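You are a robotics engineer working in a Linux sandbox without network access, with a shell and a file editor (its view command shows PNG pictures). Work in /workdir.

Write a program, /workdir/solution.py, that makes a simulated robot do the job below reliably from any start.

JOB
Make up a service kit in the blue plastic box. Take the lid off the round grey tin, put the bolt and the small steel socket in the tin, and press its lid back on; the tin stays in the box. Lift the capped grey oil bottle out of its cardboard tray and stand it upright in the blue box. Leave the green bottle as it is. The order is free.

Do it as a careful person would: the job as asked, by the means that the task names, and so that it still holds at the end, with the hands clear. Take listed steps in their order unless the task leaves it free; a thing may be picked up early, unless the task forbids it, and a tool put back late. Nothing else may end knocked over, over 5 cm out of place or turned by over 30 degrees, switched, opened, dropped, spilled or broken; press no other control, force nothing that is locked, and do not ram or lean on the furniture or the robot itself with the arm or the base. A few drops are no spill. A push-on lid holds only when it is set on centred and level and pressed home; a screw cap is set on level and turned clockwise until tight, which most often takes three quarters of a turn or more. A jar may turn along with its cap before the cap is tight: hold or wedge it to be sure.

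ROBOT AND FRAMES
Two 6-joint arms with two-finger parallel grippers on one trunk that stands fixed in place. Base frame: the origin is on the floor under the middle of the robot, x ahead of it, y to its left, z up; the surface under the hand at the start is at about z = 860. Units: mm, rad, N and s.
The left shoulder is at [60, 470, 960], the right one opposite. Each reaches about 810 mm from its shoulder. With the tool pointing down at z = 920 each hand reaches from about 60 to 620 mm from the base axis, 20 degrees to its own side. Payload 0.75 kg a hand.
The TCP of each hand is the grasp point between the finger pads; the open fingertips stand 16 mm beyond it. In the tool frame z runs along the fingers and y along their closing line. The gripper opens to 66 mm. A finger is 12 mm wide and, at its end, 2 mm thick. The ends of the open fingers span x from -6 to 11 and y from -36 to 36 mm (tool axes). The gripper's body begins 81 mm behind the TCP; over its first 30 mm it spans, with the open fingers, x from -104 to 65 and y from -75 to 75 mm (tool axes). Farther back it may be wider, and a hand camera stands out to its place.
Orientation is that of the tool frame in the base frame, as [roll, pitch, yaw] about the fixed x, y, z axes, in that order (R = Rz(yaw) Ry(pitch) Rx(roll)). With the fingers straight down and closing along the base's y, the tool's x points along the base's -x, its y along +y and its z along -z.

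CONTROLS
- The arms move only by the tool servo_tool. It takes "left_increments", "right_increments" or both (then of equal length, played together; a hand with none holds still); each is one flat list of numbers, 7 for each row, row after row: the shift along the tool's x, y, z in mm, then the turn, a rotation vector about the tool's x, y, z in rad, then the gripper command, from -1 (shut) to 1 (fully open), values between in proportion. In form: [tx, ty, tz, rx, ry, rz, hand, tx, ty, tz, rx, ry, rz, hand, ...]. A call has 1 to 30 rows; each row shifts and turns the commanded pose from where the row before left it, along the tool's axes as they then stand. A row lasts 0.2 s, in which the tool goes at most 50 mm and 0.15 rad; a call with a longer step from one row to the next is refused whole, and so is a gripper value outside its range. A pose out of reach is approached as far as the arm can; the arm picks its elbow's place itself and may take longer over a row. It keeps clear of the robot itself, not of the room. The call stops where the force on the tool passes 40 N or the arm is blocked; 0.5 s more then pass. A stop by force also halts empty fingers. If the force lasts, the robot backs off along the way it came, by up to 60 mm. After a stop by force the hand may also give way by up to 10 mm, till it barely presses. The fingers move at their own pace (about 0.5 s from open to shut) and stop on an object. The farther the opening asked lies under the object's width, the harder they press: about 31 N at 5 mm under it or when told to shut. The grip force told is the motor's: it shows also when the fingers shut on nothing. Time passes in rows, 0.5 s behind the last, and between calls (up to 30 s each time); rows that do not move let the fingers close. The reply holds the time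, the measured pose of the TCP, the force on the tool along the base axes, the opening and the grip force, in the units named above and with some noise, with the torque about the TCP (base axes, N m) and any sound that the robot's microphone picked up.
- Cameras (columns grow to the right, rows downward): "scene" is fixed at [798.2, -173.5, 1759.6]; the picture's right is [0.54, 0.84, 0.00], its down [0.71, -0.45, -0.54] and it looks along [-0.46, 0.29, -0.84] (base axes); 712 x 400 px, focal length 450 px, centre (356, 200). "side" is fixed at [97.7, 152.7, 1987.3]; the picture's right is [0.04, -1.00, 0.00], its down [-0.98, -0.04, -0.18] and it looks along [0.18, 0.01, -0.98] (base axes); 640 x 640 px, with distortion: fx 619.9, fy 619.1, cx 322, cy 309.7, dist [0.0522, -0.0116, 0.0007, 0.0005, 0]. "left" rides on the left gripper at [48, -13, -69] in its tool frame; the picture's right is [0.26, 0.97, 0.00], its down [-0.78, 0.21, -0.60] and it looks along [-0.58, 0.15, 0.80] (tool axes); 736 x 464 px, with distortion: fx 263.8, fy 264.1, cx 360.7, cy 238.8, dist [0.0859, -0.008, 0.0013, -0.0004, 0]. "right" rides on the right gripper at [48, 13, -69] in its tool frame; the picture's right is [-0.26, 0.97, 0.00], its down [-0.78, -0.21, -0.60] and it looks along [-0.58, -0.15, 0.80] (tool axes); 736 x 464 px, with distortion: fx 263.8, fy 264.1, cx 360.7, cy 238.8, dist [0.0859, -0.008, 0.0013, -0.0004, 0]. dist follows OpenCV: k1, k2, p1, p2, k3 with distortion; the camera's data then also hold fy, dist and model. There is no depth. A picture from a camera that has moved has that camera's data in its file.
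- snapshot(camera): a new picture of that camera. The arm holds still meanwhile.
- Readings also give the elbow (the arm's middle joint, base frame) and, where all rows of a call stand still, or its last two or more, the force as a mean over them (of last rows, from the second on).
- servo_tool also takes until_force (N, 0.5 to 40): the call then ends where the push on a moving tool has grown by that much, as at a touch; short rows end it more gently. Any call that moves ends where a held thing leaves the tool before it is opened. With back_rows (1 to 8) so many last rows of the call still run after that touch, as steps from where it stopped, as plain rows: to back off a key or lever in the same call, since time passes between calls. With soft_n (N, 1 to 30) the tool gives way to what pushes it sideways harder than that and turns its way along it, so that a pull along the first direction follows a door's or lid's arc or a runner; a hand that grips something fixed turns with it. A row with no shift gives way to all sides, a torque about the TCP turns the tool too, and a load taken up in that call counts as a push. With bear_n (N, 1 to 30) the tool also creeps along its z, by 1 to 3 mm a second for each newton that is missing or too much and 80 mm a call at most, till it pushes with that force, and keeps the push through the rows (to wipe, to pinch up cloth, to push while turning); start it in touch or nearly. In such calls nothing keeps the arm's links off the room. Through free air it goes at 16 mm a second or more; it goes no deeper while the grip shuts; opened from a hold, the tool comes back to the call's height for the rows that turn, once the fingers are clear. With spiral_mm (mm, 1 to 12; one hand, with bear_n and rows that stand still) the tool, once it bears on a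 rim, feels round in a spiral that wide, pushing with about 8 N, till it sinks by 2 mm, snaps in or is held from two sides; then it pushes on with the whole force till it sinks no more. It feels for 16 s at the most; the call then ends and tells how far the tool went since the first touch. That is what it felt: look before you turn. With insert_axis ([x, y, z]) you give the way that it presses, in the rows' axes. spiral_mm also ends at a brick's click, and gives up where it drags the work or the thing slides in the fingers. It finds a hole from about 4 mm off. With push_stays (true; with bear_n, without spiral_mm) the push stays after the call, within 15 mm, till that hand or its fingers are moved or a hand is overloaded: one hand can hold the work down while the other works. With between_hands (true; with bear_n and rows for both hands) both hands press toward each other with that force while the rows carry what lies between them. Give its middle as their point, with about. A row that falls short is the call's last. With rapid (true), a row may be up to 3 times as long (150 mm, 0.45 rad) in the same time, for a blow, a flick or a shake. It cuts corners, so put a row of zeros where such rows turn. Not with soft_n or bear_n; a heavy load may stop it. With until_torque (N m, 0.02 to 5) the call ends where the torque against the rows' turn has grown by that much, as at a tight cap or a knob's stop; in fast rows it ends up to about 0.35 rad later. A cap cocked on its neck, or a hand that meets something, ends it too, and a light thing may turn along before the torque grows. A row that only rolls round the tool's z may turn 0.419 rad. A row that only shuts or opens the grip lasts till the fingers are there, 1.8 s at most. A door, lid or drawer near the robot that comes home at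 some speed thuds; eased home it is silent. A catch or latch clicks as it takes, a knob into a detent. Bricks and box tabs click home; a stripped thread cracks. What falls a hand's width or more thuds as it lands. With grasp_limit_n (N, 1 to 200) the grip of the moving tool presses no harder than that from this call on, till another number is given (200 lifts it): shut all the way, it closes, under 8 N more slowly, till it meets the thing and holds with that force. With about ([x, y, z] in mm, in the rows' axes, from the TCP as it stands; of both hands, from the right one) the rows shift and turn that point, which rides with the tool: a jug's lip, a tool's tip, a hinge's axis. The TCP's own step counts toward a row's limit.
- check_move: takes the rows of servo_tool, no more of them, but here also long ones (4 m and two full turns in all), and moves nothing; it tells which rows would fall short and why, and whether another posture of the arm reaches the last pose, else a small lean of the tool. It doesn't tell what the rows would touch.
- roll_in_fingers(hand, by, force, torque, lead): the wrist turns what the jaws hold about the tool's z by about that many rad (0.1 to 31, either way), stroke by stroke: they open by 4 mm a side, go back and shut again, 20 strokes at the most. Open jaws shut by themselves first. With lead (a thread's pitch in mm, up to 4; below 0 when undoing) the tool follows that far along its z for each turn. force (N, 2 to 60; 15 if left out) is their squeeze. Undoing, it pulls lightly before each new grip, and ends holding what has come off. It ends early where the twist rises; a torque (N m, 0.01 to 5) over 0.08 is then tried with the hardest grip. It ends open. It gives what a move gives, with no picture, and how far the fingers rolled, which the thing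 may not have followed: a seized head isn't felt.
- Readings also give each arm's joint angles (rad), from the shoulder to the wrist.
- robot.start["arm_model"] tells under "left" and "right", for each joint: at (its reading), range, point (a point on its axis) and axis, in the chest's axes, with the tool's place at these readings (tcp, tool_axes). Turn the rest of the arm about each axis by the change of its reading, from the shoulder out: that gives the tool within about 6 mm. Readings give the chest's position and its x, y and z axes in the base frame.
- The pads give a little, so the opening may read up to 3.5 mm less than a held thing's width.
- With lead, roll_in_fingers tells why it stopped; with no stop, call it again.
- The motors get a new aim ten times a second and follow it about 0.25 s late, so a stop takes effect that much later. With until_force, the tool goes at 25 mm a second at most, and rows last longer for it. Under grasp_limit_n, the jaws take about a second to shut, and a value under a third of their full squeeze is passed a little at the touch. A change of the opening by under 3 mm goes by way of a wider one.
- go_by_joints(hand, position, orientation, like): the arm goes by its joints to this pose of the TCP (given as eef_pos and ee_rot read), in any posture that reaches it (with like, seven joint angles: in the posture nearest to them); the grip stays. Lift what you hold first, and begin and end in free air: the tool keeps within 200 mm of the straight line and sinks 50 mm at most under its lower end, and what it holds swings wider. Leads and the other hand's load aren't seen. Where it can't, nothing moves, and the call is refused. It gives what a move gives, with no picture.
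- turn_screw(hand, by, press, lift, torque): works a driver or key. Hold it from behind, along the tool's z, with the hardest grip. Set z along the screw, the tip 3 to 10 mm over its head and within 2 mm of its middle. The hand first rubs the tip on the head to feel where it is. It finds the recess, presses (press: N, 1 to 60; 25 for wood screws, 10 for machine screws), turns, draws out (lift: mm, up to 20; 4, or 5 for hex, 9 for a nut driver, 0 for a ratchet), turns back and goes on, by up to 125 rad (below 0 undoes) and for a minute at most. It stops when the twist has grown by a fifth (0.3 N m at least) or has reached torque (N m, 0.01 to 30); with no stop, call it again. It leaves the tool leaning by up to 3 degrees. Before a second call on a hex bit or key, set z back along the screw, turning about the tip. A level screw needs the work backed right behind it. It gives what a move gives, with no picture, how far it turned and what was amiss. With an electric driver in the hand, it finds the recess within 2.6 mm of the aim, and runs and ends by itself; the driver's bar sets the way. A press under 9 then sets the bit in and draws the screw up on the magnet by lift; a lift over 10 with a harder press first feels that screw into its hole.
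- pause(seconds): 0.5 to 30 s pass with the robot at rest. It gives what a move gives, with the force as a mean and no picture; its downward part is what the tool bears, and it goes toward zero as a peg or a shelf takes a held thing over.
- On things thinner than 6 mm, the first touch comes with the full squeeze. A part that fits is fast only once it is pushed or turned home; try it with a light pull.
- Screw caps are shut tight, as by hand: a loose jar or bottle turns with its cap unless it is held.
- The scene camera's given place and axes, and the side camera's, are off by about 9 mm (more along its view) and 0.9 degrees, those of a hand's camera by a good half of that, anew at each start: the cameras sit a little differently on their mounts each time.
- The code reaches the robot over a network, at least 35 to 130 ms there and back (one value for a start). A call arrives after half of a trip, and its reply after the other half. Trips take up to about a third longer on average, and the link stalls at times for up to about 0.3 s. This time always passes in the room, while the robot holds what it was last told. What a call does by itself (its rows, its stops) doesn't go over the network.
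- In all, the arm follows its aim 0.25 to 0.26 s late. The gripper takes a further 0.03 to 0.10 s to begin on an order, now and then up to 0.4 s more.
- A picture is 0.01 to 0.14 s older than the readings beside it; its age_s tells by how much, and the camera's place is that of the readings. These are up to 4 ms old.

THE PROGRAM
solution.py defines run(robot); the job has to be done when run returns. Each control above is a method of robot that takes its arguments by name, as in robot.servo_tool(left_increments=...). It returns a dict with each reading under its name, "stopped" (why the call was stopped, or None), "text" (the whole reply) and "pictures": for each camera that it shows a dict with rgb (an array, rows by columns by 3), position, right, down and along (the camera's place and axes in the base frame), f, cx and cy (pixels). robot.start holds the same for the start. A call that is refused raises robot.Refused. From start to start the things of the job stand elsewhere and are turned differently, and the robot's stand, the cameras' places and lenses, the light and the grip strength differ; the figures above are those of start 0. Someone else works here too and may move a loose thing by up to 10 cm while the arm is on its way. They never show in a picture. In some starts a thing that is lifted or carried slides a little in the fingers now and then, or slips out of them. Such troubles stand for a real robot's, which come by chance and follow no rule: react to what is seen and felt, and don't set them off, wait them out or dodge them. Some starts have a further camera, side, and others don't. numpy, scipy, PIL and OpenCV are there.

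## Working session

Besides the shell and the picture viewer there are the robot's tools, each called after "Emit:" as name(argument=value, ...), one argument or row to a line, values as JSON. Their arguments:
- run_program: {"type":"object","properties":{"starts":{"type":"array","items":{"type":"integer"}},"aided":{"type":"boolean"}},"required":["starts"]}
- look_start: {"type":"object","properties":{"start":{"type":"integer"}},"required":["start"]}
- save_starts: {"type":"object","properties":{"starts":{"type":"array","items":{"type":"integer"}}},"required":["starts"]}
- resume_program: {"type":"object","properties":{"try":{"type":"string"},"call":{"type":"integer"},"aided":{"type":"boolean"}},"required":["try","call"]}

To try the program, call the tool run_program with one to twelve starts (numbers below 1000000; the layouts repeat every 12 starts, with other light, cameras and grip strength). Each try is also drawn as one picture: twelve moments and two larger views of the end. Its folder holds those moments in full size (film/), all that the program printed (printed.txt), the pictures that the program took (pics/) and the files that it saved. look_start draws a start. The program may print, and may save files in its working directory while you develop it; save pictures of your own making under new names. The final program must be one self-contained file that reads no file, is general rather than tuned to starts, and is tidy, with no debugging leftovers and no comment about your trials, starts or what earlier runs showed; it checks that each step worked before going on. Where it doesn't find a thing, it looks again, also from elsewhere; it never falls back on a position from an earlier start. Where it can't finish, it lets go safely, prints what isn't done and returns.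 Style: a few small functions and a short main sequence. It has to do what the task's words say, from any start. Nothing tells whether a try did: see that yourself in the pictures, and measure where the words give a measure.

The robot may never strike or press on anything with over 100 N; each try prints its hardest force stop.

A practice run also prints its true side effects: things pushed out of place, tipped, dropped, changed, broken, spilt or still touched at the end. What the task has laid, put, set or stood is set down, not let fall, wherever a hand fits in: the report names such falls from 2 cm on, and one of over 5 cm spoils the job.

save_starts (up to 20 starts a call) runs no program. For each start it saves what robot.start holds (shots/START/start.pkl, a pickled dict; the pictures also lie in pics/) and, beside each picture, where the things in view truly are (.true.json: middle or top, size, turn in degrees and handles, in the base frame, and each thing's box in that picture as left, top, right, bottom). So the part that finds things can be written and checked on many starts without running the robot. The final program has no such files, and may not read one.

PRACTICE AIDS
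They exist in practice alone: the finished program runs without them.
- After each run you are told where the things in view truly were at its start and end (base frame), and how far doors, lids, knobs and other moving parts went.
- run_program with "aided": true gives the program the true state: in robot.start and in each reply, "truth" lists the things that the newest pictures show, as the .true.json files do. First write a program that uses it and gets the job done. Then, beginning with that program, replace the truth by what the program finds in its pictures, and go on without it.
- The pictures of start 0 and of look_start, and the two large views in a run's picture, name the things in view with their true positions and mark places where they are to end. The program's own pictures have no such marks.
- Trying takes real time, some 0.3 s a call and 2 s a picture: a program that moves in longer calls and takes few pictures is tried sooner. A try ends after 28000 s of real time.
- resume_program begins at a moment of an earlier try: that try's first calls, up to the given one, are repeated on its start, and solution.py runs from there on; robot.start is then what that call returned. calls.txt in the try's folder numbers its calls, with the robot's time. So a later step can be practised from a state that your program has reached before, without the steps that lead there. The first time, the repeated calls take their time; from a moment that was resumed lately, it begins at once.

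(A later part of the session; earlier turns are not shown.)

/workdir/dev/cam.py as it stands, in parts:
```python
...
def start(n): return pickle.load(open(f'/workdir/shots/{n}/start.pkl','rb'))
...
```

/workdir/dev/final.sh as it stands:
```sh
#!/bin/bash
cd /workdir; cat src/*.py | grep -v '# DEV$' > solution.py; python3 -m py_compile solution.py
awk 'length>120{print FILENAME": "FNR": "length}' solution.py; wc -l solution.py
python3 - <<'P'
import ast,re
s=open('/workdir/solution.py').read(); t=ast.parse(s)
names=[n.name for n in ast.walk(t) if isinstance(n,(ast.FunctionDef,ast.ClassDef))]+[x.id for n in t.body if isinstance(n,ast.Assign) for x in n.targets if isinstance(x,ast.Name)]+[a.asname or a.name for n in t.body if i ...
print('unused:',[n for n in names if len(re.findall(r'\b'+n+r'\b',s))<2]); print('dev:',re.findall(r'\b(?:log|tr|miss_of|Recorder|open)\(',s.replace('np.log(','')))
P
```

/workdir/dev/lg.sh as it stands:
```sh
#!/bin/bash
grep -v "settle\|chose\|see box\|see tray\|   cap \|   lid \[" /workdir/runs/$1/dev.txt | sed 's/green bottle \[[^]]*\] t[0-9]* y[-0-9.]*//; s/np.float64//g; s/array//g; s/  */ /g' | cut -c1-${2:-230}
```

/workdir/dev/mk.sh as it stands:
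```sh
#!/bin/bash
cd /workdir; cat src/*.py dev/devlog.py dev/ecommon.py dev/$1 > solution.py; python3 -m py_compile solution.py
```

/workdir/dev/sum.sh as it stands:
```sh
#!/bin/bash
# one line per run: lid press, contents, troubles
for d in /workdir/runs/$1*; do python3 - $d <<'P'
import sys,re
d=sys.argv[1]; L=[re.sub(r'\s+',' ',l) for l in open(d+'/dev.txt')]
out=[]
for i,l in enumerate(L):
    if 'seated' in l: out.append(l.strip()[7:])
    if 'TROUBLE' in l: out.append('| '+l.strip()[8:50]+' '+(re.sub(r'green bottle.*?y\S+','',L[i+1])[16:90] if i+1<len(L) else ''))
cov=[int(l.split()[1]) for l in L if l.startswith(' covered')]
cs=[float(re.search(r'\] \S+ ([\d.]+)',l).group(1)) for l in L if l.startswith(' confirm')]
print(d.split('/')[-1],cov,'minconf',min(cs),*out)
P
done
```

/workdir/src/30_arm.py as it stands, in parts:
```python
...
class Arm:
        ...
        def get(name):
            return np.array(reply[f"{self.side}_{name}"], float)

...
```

View /tmp/inside.png

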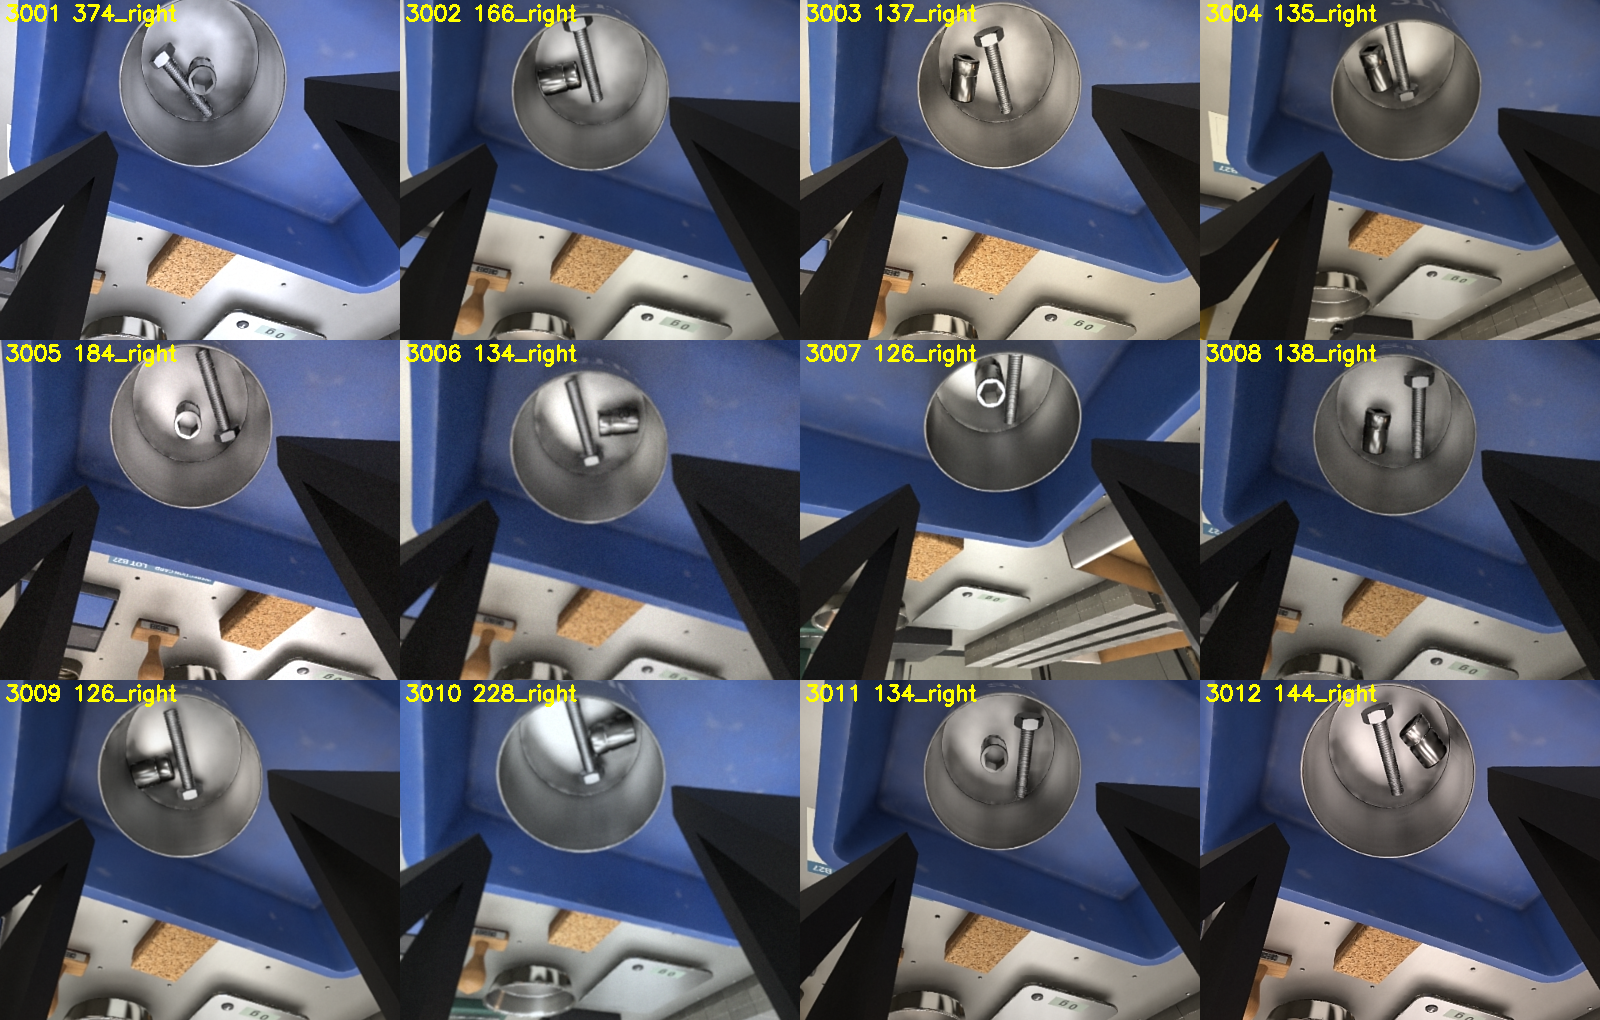

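```bash
cd /workdir && ls runs/026_start3010/pics/*.png | xargs -n1 basename | tr '\n' ' '; python3 - <<'P'
import glob,os,cv2,numpy as np
rows=[]
for s in (3001,3010):
    d='/workdir/runs/026_start%d'%s
    P=sorted(glob.glob(d+'/pics/*.png')); P=[p for p in P if 'side' not in os.path.basename(p)]
    K=[i for i,p in enumerate(P) if 'scene' in p]
    for k in K[-2:]:
        t=[]
        for p in P[k-11:k-8]:
            im=cv2.imread(p)[30:420,110:630].copy(); cv2.putText(im,'%d %s'%(s,os.path.basename(p)[:-4]),(5,20),0,0.7,(0,255,255),2); t.append(im)
        rows.append(np.hstack(t))
cv2.imwrite('/tmp/seat.png',np.vstack(rows))
P
```

```text
000_left.png 000_right.png 000_scene.png 000_side.png 003_right.png 006_right.png 009_right.png 013_right.png 016_left.png 019_left.png 022_left.png 026_left.png 027_scene.png 028_side.png 034_right.png 040_right.png 056_right.png 073_right.png 074_right.png 078_right.png 081_right.png 092_right.png 102_right.png 103_right.png 106_right.png 110_right.png 127_right.png 136_right.png 137_right.png 141_right.png 144_right.png 156_right.png 170_right.png 173_right.png 177_right.png 179_right.png 181_right.png 185_right.png 189_left.png 192_left.png 194_left.png 197_left.png 198_scene.png 199_side.png 205_right.png 207_right.png 217_right.png 228_right.png 231_right.png 233_right.png 244_right.png 260_right.png 263_right.png 267_right.png 269_right.png 271_right.png 274_right.png 279_left.png 281_left.png 283_left.png 286_left.png 287_scene.png 288_side.png 292_left.png 298_left.png 310_left.png 321_left.png 
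```

View /tmp/seat.png

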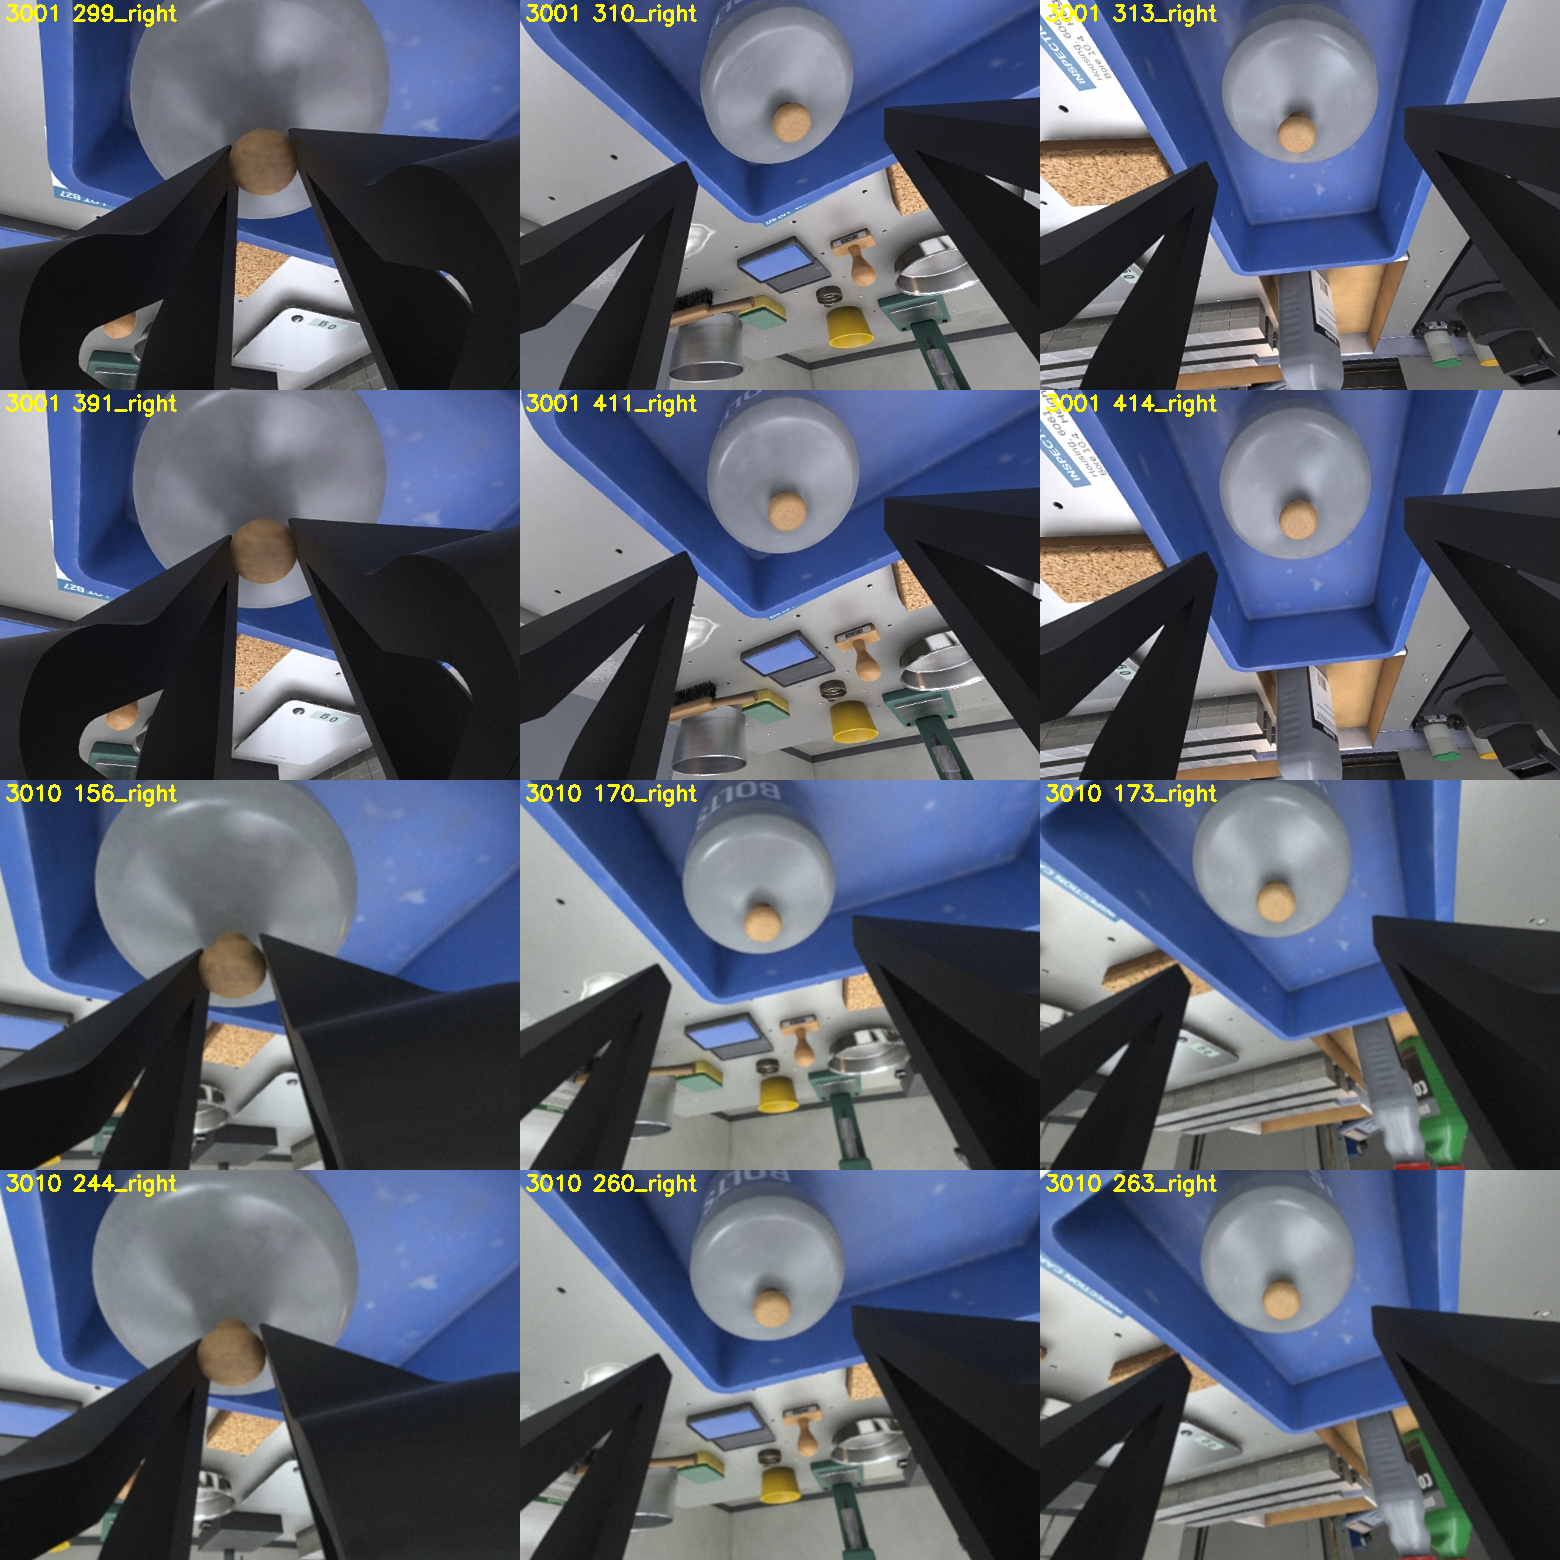

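```bash
cd /workdir && bash dev/mk.sh none.py && cat dev/devlog.py | head -50
```

```text
import pickle, time
np.set_printoptions(precision=1, suppress=True, linewidth=200)
_LOG=[None]
def log(*a):
    if _LOG[0] is None: _LOG[0]=open('dev.txt','w')
    print(*a,file=_LOG[0],flush=True)
def _pack(o):
    o=dict(o); o.pop('text',None)
    if o.get('pictures'): o['pictures']={k:dict(p,rgb=cv2.imencode('.png',np.ascontiguousarray(p['rgb'][...,:3]))[1]) for k,p in o['pictures'].items()}
    return o
class Recorder:
    def __init__(s,robot):
        s.robot=robot; s.start=robot.start; s.Refused=robot.Refused; s.f=open('rec.pkl','wb'); s.tag=''; s.n=0; s.truth={}; s.put('start',{},robot.start)
    def put(s,name,k,o):
        T=o.get('truth')
        if T:
            for t in (T['things'] if isinstance(T,dict) else T):
                if 'centre' in t: s.truth[t['name']+('40' if t['name']=='lid' and max(t['size'])<60 else '')]=t
        pickle.dump((name,k,s.tag,_pack(o)),s.f); s.f.flush(); s.n+=1
    def __getattr__(s,name):
        def call(**k):
            o=getattr(s.robot,name)(**k); s.put(name,k,o); return o
        return call
```

Emit:
run_program(
  starts=[3010,3001,1202],
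  aided=true,
)

```text
start 3010: the program ran to its end; ended at 550 s after 240 calls; force stops 0; side effects: none; picture: runs/027_start3010/film.png
truly, at the start (base frame, mm): bolt tin middle [500.0, -130.0, 899.0], turned -90.0 degrees; bolt middle [323.0, -111.0, 869.0], turned 142.0 degrees; socket middle [356.0, -52.0, 874.0], turned 153.0 degrees; slideway oil bottle middle [500.0, 194.0, 974.0], turned -97.0 degrees; box top [500.0, -70.0, 864.0], turned -90.0 degrees; coolant bottle middle [461.0, 379.0, 974.0], turned 52.0 degrees; lid middle [500.0, 194.0, 1078.0], turned -97.0 degrees; lid middle [500.0, -130.0, 942.0], turned -90.0 degrees; parts box middle [500.0, -70.0, 897.0], turned -90.0 degrees; lid middle [461.0, 379.0, 1078.0], turned 52.0 degrees; spare cardboard tray middle [480.0, 340.0, 886.0], turned 0.0 degrees; tarnished aluminium block middle [380.0, -500.0, 870.0], turned -90.0 degrees
truly, at the end (base frame, mm): bolt tin middle [500.0, -131.0, 899.0], turned -89.0 degrees; slideway oil bottle middle [502.0, -8.0, 975.0], turned -112.0 degrees; box top [500.0, -70.0, 864.0], turned -90.0 degrees; coolant bottle middle [461.0, 379.0, 974.0], turned 52.0 degrees; lid middle [461.0, 379.0, 1078.0], turned 52.0 degrees; tarnished aluminium block middle [380.0, -500.0, 870.0], turned -90.0 degrees; spare cardboard tray middle [480.0, 340.0, 886.0], turned 0.0 degrees; aluminium block middle [500.0, -500.0, 870.0], turned -90.0 degrees
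truly, parts that move: degreaser bottle trigger turns from 0 (shut) to 20 (open) degrees: -0 at the start, -0 to -0 on the way, -0 at the end; bench scale tare button slides from 0 (shut) to 2 (open) mm: -0 at the start, -0 to -0 on the way, -0 at the end
The kit is made up.

start 3001: the program ran to its end; ended at 945 s after 380 calls; force stops 0; side effects: none; picture: runs/027_start3001/film.png
truly, at the start (base frame, mm): bolt tin middle [450.0, -130.0, 899.0], turned -90.0 degrees; bolt middle [238.0, 106.0, 869.0], turned -40.0 degrees; socket middle [284.0, 189.0, 874.0], turned 162.0 degrees; slideway oil bottle middle [469.0, 192.0, 974.0], turned 109.0 degrees; box top [450.0, -70.0, 864.0], turned -90.0 degrees; coolant bottle middle [473.0, 486.0, 974.0], turned -110.0 degrees; lid middle [469.0, 192.0, 1078.0], turned 109.0 degrees; lid middle [450.0, -130.0, 942.0], turned -90.0 degrees; parts box middle [450.0, -70.0, 897.0], turned -90.0 degrees; spare cardboard tray middle [430.0, 340.0, 886.0], turned 0.0 degrees; lid middle [473.0, 486.0, 1078.0], turned -110.0 degrees; inspection card middle [595.0, -190.0, 860.0], turned -86.0 degrees; sanding block middle [640.0, -50.0, 875.0], turned -5.0 degrees
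truly, at the end (base frame, mm): bolt tin middle [449.0, -130.0, 899.0], turned -90.0 degrees; slideway oil bottle middle [452.0, -11.0, 975.0], turned 90.0 degrees; coolant bottle middle [473.0, 486.0, 974.0], turned -110.0 degrees; lid middle [473.0, 486.0, 1078.0], turned -110.0 degrees; tarnished aluminium block middle [330.0, -500.0, 870.0], turned -90.0 degrees; spare cardboard tray middle [430.0, 340.0, 886.0], turned 0.0 degrees; aluminium block middle [450.0, -500.0, 870.0], turned -90.0 degrees; lid middle [449.0, -130.0, 942.0], turned -89.0 degrees; aluminium block middle [597.0, 435.0, 908.0], turned -90.0 degrees
truly, parts that move: degreaser bottle trigger turns from 0 (shut) to 20 (open) degrees: -0 at the start, -0 to -0 on the way, -0 at the end; bench scale tare button slides from 0 (shut) to 2 (open) mm: -0 at the start, -0 to -0 on the way, -0 at the end
Trouble: the bolt is not where it should be.
Trouble: the oil bottle is not where it should be.
The kit is made up.

start 1202: the program ran to its end; ended at 666 s after 259 calls; force stops 0; side effects: none; picture: runs/027_start1202/film.png
truly, at the start (base frame, mm): bolt tin middle [450.0, -180.0, 899.0], turned -90.0 degrees; bolt middle [240.0, -39.0, 869.0], turned 136.0 degrees; socket middle [272.0, 84.0, 874.0], turned -7.0 degrees; slideway oil bottle middle [482.0, 224.0, 974.0], turned -68.0 degrees; box top [450.0, -120.0, 864.0], turned -90.0 degrees; coolant bottle middle [473.0, 383.0, 974.0], turned -41.0 degrees; lid middle [450.0, -180.0, 942.0], turned -90.0 degrees; lid middle [482.0, 224.0, 1078.0], turned -68.0 degrees; parts box middle [450.0, -120.0, 897.0], turned -90.0 degrees; spare cardboard tray middle [430.0, 290.0, 886.0], turned 0.0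 degrees; lid middle [473.0, 383.0, 1078.0], turned -42.0 degrees; inspection card middle [595.0, -240.0, 860.0], turned -86.0 degrees; tarnished aluminium block middle [330.0, -550.0, 870.0], turned -90.0 degrees; aluminium block middle [597.0, 285.0, 908.0], turned -90.0 degrees; sanding block middle [640.0, -100.0, 875.0], turned -5.0 degrees
truly, at the end (base frame, mm): bolt tin middle [453.0, -177.0, 899.0], turned -91.0 degrees; slideway oil bottle middle [449.0, -57.0, 975.0], turned -90.0 degrees; box top [450.0, -120.0, 864.0], turned -90.0 degrees; coolant bottle middle [473.0, 383.0, 974.0], turned -41.0 degrees; lid middle [473.0, 383.0, 1078.0], turned -41.0 degrees; tarnished aluminium block middle [330.0, -550.0, 870.0], turned -90.0 degrees; spare cardboard tray middle [430.0, 290.0, 886.0], turned 0.0 degrees; aluminium block middle [450.0, -550.0, 870.0], turned -90.0 degrees; lid middle [453.0, -177.0, 941.0], turned -91.0 degrees; lid middle [449.0, -57.0, 1079.0], turned -90.0 degrees; aluminium block middle [597.0, 386.0, 908.0], turned -90.0 degrees
truly, parts that move: degreaser bottle trigger turns from 0 (shut) to 20 (open) degrees: -0 at the start, -0 to -0 on the way, -0 at the end; bench scale tare button slides from 0 (shut) to 2 (open) mm: -0 at the start, -0 to -0 on the way, -0 at the end
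Trouble: the bolt is not where it should be.
The kit is made up.
```

```bash
cd /workdir && bash dev/final.sh && cmp solution.py dev/final_v2.py && echo restored; bash dev/sum.sh 027; for s in 3010 3001 1202; do echo == $s; bash dev/lg.sh 027_start$s 200 | grep -B8 -A3 "seated" ; done
```

```text
1222 solution.py
unused: []
dev: []
restored
027_start1202 [0, 0, 0, 722, 733, 1244, 1265] minconf 0.06 | the bolt is not where it should be  bolt [288.9 21.1 869. ] t0 y112.0  [ 1.1 2.5 -0.5] 0.8875 snap
027_start3001 [0, 0, 0, 890, 879, 1450, 1419] minconf 0.06 | the bolt is not where it should be  bolt [259.1 6.9 869. ] t0 y-40.0  [-0.2 1.3 0.4] 0.9125 snap | the oil bottle is not where it should be  
027_start3010 [0, 0, 818, 840, 1319, 1294] minconf 0.42 [ 3.1 -2.4 -0.1] 0.8625 snap
== 3010
 lifted 19.6 [-1.3 -1.8 47.4]
 TRUTH hand [ 357.5 -302. 953.8] lid [ 358.2 -301. 930. ] t0 y-99.0
PUT lid [ 497.5 -119.7 920. ] [ 496.2 -120.7 966.2]
 TRUTH hand [ 496.6 -121. 984.5] lid [ 497.2 -119. 961. ] t0 y-90.0
 heard snap None 348.0
 down [ 2.9 -0.1 -3.5] [ 1. -1.2 -0. ] [ 9.1 5.4 19.8] 19.3
 TRUTH hand [ 499.1 -120.9 962.7] tin [ 499.2 -119. 899. ] t0 y-89.0 lid [ 499.2 -119. 942. ] t0 y-89.0 bolt [ 494.2 -122. 877. ] t0 y-140.0 socket [ 476.2 -116. 878. ] t88 y-65.0
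 TRUTH hand [ 490.9 -125.3 999.7] tin [ 502.2 -122. 899. ] t0 y-89.0 lid [ 501.2 -122. 941. ] t0 y-90.0 bolt [ 496.2 -125. 877. ] t0 y-138.0 socket [ 481.2 -120. 876. ] t90 y-51.0
 seated [ 3.1 -2.4 -0.1] 0.8625 snap
 TRUTH hand [ 490.6 -150.4 1035. ]
 found lid [ 501.4 -122. 918.3] 0.7916666666666666 err [ 0.2 -0. ]
 cost 1.2087491489769184
== 3001
 lifted 19.5 [-2.8 -1. 47.3]
 TRUTH hand [ 394.2 -319.6 952.6] lid [ 394.1 -320.1 929. ] t0 y-106.0
PUT lid [ 451. -131.9 920. ] [ 450.5 -132.3 966.7]
 TRUTH hand [ 450.3 -132.9 988.8] lid [ 450.1 -134.1 964. ] t0 y-90.0
 heard snap None 597.3
 down [ 0.8 2.8 -1.2] [ 1.2 -1.8 0.2] [12.2 10.7 17.4] 19.4
 TRUTH hand [ 451.4 -129.4 965.5] tin [ 451.1 -130.1 899. ] t0 y-90.0 lid [ 451.1 -130.1 942. ] t1 y-89.0 bolt [ 459.1 -142.1 873. ] t172 y-158.0 socket [ 453.1 -129.1 882. ] t0 y101.0
 TRUTH hand [ 445.5 -132.6 1014.4] tin [ 451.1 -131.1 899. ] t0 y-90.0 lid [ 451.1 -131.1 942. ] t0 y-89.0 bolt [ 458.1 -143.1 873. ] t172 y-158.0
 seated [-0.2 1.3 0.4] 0.9125 snap
 TRUTH hand [ 454.8 -155.3 1029.6]
 found lid [ 450.9 -130.6 919.5] 0.4722222222222222 err [-0.3 0.4]
 cost 1.0547629623051205
== 1202
 lifted 19.2 [ 0. -0.6 49.3]
 TRUTH hand [ 419.8 -377.4 954.8] lid [ 418.9 -377.9 931. ] t0 y-112.0
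PUT lid [ 454.6 -175.7 920. ] [ 455.4 -175.1 966.7]
 TRUTH hand [ 455.7 -175. 988.2] lid [ 455.9 -176.9 964. ] t0 y-90.0
 heard snap None 458.4
 down [ 2.5 0.1 -3.6] [ 0.9 -1.5 -0. ] [10.4 8.2 20.8] 18.7
 TRUTH hand [ 457.9 -174.9 963.1] tin [ 456.9 -175.9 899. ] t0 y-91.0 lid [ 456.9 -175.9 942. ] t0 y-91.0 bolt [ 449.9 -157.9 874. ] t119 y27.0 socket [ 448.9 -177.9 882. ] t0 y-18.0
 TRUTH hand [ 456.7 -176.4 1007.8] tin [ 455.9 -172.9 899. ] t0 y-91.0 lid [ 455.9 -172.9 941. ] t0 y-91.0 bolt [ 449.9 -155.9 874. ] t119 y27.0 socket [ 448.9 -176.9 882. ] t0 y-18.0
 seated [ 1.1 2.5 -0.5] 0.8875 snap
 TRUTH hand [ 454.6 -200.1 1031.5]
 found lid [ 455.7 -173.1 918.8] 0.5638888888888889 err [-0.2 -0.2]
 cost 1.3130033603775177
```

```bash
cd /workdir && for s in 3001 1202; do echo == $s; bash dev/lg.sh 027_start$s 220 | grep -B7 -A7 "TROUBLE" ; done; grep -h "seated" runs/01[6-9]*/dev.txt runs/02*/dev.txt | sed 's/  */ /g' | cut -c1-120
```

```text
== 3001
 covered 0
 confirm tin [0. 0. 0.] 0.0 0.73 err [1.2 0.4]
 covered 0
 cost 1.691649618320727
PICK bolt right [139.1 30.7 -11.4]
 confirm bolt [ 4. -2. 0.] -2.0 0.27 err [ 4.9 -1.9]
 confirm bolt [ 13. -26. 0.] -7.0 0.06 err [-1.1 69.1]
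TROUBLE the bolt is not where it should be
 TRUTH hand None bolt [259.1 6.9 869. ] t0 y-40.0
 found lid [ 397.2 -318.3 858.9] 0.6413793103448275 err [ 1. -0.3]
 see tin 10 [ 451. -132.4 864. ] 0.0 0.66 h 70 err [-0.1 -0.4]
 see bolt 10 [259.5 7. 860. ] -39.0 0.42 h 7.5 err [0.4 0.1]
 see socket 10 [287. 187.5 860. ] 0.0 0.52 h 28 err [ 0.9 -0.4]
 confirm tin [1.7 0.6 0. ] 0.0 0.67 err [1.6 0.2]
 covered 0
--
 TRUTH hand [ 471.1 192.4 1117.9] oil bottle [ 469.1 193.9 1013. ] t1 y109.0
PUT oil bottle [451.5 -11.4 864. ] [ 451.6 -11.5 1079.7]
 TRUTH hand [ 451.9 -11.1 1099.1] oil bottle [445.1 -12.1 994. ] t3 y92.0
 down [-0.6 -2.8 1.9] [-1.7 -1.4 -0.4] [ 8.4 -13.5 11.1] 37.0
 TRUTH hand [ 451. -14.3 1081.5] oil bottle [444.1 -15.1 977. ] t3 y92.0
 TRUTH hand [ 425.6 15. 1111.8] oil bottle [437.1 -14.1 975. ] t0 y90.0
 confirm oil bottle [-13. -3.5 0. ] 0.0 0.8 err [ 1.4 -0.8]
TROUBLE the oil bottle is not where it should be
 TRUTH hand None
 found lid [ 450.9 -130.6 919.6] 0.49722222222222223 err [-0.2 0.5]
 cost 0.9046471296330447
PICK oil bottle right [50.3 51.6 0. ]
 confirm oil bottle [-1. 1. 0.] 0.0 0.52 err [0.4 0.6]
 confirm oil bottle [0.1 0.8 0.5] 0.0 0.9 err [0.4 1.4]
 gripped 37.1 [0.1 0.5 0.5]
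== 1202
 covered 0
 confirm tin [0. 0. 0.] 0.0 0.7 err [-0.4 0. ]
 covered 0
 cost 0.13376597320103695
PICK bolt right [137.7 0. 0. ]
 confirm bolt [0. 0.5 0. ] 1.0 0.38 err [-0.4 0.4]
 confirm bolt [-3. -7.5 0. ] -5.0 0.06 err [-49.4 -63.1]
TROUBLE the bolt is not where it should be
 TRUTH hand None bolt [288.9 21.1 869. ] t0 y112.0
 found lid [ 419.8 -377.3 859. ] 0.5567375886524822 err [-0.1 -0.4]
 see tin 10 [ 453.5 -178. 864. ] 0.0 0.58 h 70 err [-0.5 -1.1]
 see bolt 10 [288.5 21. 860. ] 115.0 0.39 h 7.5 err [-0.4 -0.1]
 see socket 10 [275.5 87.5 860. ] 0.0 0.44 h 28 err [ 0.6 -0.6]
 confirm tin [1.7 1.1 0. ] 0.0 0.72 err [1.3 0.1]
 covered 0
 seated [4.2 2.3 0.2] 0.8625 snap
 seated [5.8 3.9 0.4] 0.85 snap
 seated [8.2 0.9 1.4] 0.875 snap
 seated [2.3 2.7 0.2] 0.85 snap
 seated [2.6 1.6 0.1] 0.85 snap
 seated [1.3 1.4 0.5] 0.7125 snap
 seated [2.7 2.1 0.4] 0.8875 snap
 seated [0.8 1. 0.3] 0.9125 snap
 seated [4.3 3.5 0.3] 0.925 snap
 seated [1.5 1.4 0. ] 0.85 snap
 seated [0.1 2.1 1. ] 0.8 snap
 seated [3.3 3.2 0.3] 0.8375 snap
 seated [1.7 2.8 0.4] 0.8375 snap
 seated [2.9 3.4 0.9] 0.8 snap
 seated [3.5 2.8 0.3] 0.85 snap
 seated [0.9 2.8 0.5] 0.825 snap
 seated [1.4 1.1 0. ] 0.8875 snap
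 seated [ 3.3 -0.2 0.3] 0.875 snap
 seated [3.1 2.2 0.2] 0.9375 snap
 seated [2.1 2. 0. ] 0.9875 snap
 seated [2.4 3.3 0.4] 0.8125 snap
 seated [2.2 2.3 0.7] 0.8375 snap
 seated [3.7 3.1 0.3] 0.825 snap
 seated [1.5 0.5 0.1] 0.8375 snap
 seated [-0.5 -9.8 9.9] 0.35 
 seated [ 2.9 -8.4 10.2] 0.2625 
 seated [ 1.1 2.5 -0.5] 0.8875 snap
 seated [-0.2 1.3 0.4] 0.9125 snap
 seated [ 3.1 -2.4 -0.1] 0.8625 snap
```

```bash
cd /workdir && python3 - <<'P'
import glob,os
for s,n in ((3010,'173_right'),(3001,'313_right')):
    d='runs/026_start%d'%s
    P=[os.path.basename(p)[:-4] for p in sorted(glob.glob(d+'/pics/*.png')) if not os.path.basename(p).startswith('000')]
    L=open(d+'/calls.txt').read().splitlines(); S=[i for i,l in enumerate(L) if 'snapshot' in l]
    k=P.index(n); print(s,len(P),len(S)); print('\n'.join(L[S[k-2]:S[k]+1]))
P
cat > solution.py <<'P'
def run(robot):
    T = robot.start["truth"]
    for t in (T["things"] if isinstance(T, dict) else T):
        if t["name"] in ("lid", "bolt tin") and "centre" in t:
            print(t["name"], t["centre"], t.get("tilt"), t["size"])
    print(robot.start.get("heard"))
P
```

```text
3010 63 63
126 315.4 s snapshot
127 316.9 s servo_tool
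128 318.2 s servo_tool
129 319.4 s servo_tool
130 320.5 s servo_tool
131 321.5 s servo_tool
132 322.4 s servo_tool
133 326.0 s servo_tool
134 327.0 s servo_tool
135 328.5 s servo_tool
136 330.7 s servo_tool
137 335.5 s servo_tool
138 337.0 s servo_tool
139 337.1 s snapshot
140 344.7 s servo_tool
141 345.6 s servo_tool
142 345.7 s snapshot
3001 92 92
257 720.9 s snapshot
258 722.6 s servo_tool
259 723.5 s servo_tool
260 724.5 s servo_tool
261 728.3 s servo_tool
262 729.3 s servo_tool
263 731.3 s servo_tool
264 733.5 s servo_tool
265 739.0 s servo_tool
266 740.6 s servo_tool
267 740.7 s snapshot
268 748.3 s servo_tool
269 750.3 s servo_tool
270 750.3 s snapshot
```

Emit:
resume_program(
  try="026_start3010",
  call=139,
  aided=true,
)

```text
start 3010: the program ran to its end; ended at 337 s after 0 calls; force stops 0; side effects: none; picture: runs/028_start3010/film.png
truly, at the start (base frame, mm): bolt tin middle [500.0, -130.0, 899.0], turned -90.0 degrees; bolt middle [323.0, -111.0, 869.0], turned 142.0 degrees; socket middle [356.0, -52.0, 874.0], turned 153.0 degrees; slideway oil bottle middle [500.0, 194.0, 974.0], turned -97.0 degrees; box top [500.0, -70.0, 864.0], turned -90.0 degrees; coolant bottle middle [461.0, 379.0, 974.0], turned 52.0 degrees; lid middle [500.0, 194.0, 1078.0], turned -97.0 degrees; lid middle [500.0, -130.0, 942.0], turned -90.0 degrees; parts box middle [500.0, -70.0, 897.0], turned -90.0 degrees; lid middle [461.0, 379.0, 1078.0], turned 52.0 degrees; spare cardboard tray middle [480.0, 340.0, 886.0], turned 0.0 degrees; tarnished aluminium block middle [380.0, -500.0, 870.0], turned -90.0 degrees
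truly, at the end (base frame, mm): bolt tin middle [498.0, -136.0, 899.0], turned -89.0 degrees; bolt middle [493.0, -137.0, 877.0], turned -143.0 degrees; socket middle [483.0, -120.0, 876.0], turned -138.0 degrees; slideway oil bottle middle [500.0, 194.0, 974.0], turned -97.0 degrees; box top [500.0, -70.0, 864.0], turned -90.0 degrees; coolant bottle middle [461.0, 379.0, 974.0], turned 52.0 degrees; lid middle [498.0, -136.0, 943.0], turned -89.0 degrees; parts box middle [500.0, -70.0, 897.0], turned -90.0 degrees; inspection card middle [645.0, -190.0, 860.0], turned -86.0 degrees; lid middle [461.0, 379.0, 1078.0], turned 52.0 degrees; sanding block middle [690.0, -50.0, 875.0], turned -5.0 degrees; lid middle [500.0, 194.0, 1078.0], turned -97.0 degrees; rubber stamp middle [790.0, -160.0, 899.0], turned -90.0 degrees; spare cardboard tray middle [480.0, 340.0, 886.0], turned 0.0 degrees; ink pad middle [800.0, -280.0, 868.0], turned -90.0 degrees; aluminium block middle [500.0, -500.0, 870.0], turned -90.0 degrees
truly, parts that move: bench scale tare button slides from 0 (shut) to 2 (open) mm: -0 at the start, -0 to -0 on the way, -0 at the end
bolt tin [498.0, -136.0, 899.0] 0 [86.0, 86.0, 70.0]
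lid [498.0, -136.0, 943.0] 0 [91.0, 91.0, 44.0]
lid [461.0, 379.0, 1078.0] 0 [40.0, 40.0, 22.0]
lid [500.0, 194.0, 1078.0] 0 [40.0, 40.0, 22.0]
None
```

Emit:
resume_program(
  try="026_start3001",
  call=267,
  aided=true,
)

```text
start 3001: the program ran to its end; ended at 741 s after 0 calls; force stops 0; side effects: none; picture: runs/029_start3001/film.png
truly, at the start (base frame, mm): bolt tin middle [450.0, -130.0, 899.0], turned -90.0 degrees; bolt middle [238.0, 106.0, 869.0], turned -40.0 degrees; socket middle [284.0, 189.0, 874.0], turned 162.0 degrees; slideway oil bottle middle [469.0, 192.0, 974.0], turned 109.0 degrees; box top [450.0, -70.0, 864.0], turned -90.0 degrees; coolant bottle middle [473.0, 486.0, 974.0], turned -110.0 degrees; lid middle [469.0, 192.0, 1078.0], turned 109.0 degrees; lid middle [450.0, -130.0, 942.0], turned -90.0 degrees; parts box middle [450.0, -70.0, 897.0], turned -90.0 degrees; spare cardboard tray middle [430.0, 340.0, 886.0], turned 0.0 degrees; lid middle [473.0, 486.0, 1078.0], turned -110.0 degrees; inspection card middle [595.0, -190.0, 860.0], turned -86.0 degrees; sanding block middle [640.0, -50.0, 875.0], turned -5.0 degrees
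truly, at the end (base frame, mm): bolt tin middle [450.0, -133.0, 899.0], turned -90.0 degrees; bolt middle [464.0, -137.0, 873.0], turned 65.0 degrees; socket middle [452.0, -131.0, 882.0], turned 102.0 degrees; slideway oil bottle middle [469.0, 192.0, 974.0], turned 109.0 degrees; box top [450.0, -70.0, 864.0], turned -90.0 degrees; coolant bottle middle [473.0, 486.0, 974.0], turned -110.0 degrees; lid middle [453.0, -129.0, 948.0], turned -89.0 degrees; parts box middle [450.0, -70.0, 897.0], turned -90.0 degrees; inspection card middle [595.0, -190.0, 860.0], turned -86.0 degrees; lid middle [473.0, 486.0, 1078.0], turned -110.0 degrees; sanding block middle [640.0, -50.0, 875.0], turned -5.0 degrees; lid middle [469.0, 192.0, 1078.0], turned 109.0 degrees; rubber stamp middle [740.0, -160.0, 899.0], turned -90.0 degrees; spare cardboard tray middle [430.0, 340.0, 886.0], turned 0.0 degrees; ink pad middle [750.0, -280.0, 868.0], turned -90.0 degrees; bench scale tare button middle [734.0, 75.0, 879.0], slid to -0.0 (shut 0.0, open 2.0)
truly, parts that move: degreaser bottle trigger turns from 0 (shut) to 20 (open) degrees: -0 at the start, -0 to -0 on the way, -0 at the end; bench scale tare button slides from 0 (shut) to 2 (open) mm: -0 at the start, -0 to -0 on the way, -0 at the end
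bolt tin [450.0, -133.0, 899.0] 0 [86.0, 86.0, 70.0]
lid [453.0, -129.0, 948.0] 10 [91.0, 91.0, 44.0]
lid [473.0, 486.0, 1078.0] 0 [40.0, 40.0, 22.0]
lid [469.0, 192.0, 1078.0] 0 [40.0, 40.0, 22.0]
None
```

```bash
cd /workdir && cp solution.py dev/peek.py; cp dev/final_v2.py solution.py && wc -l solution.py
```

```text
1222 solution.py
```

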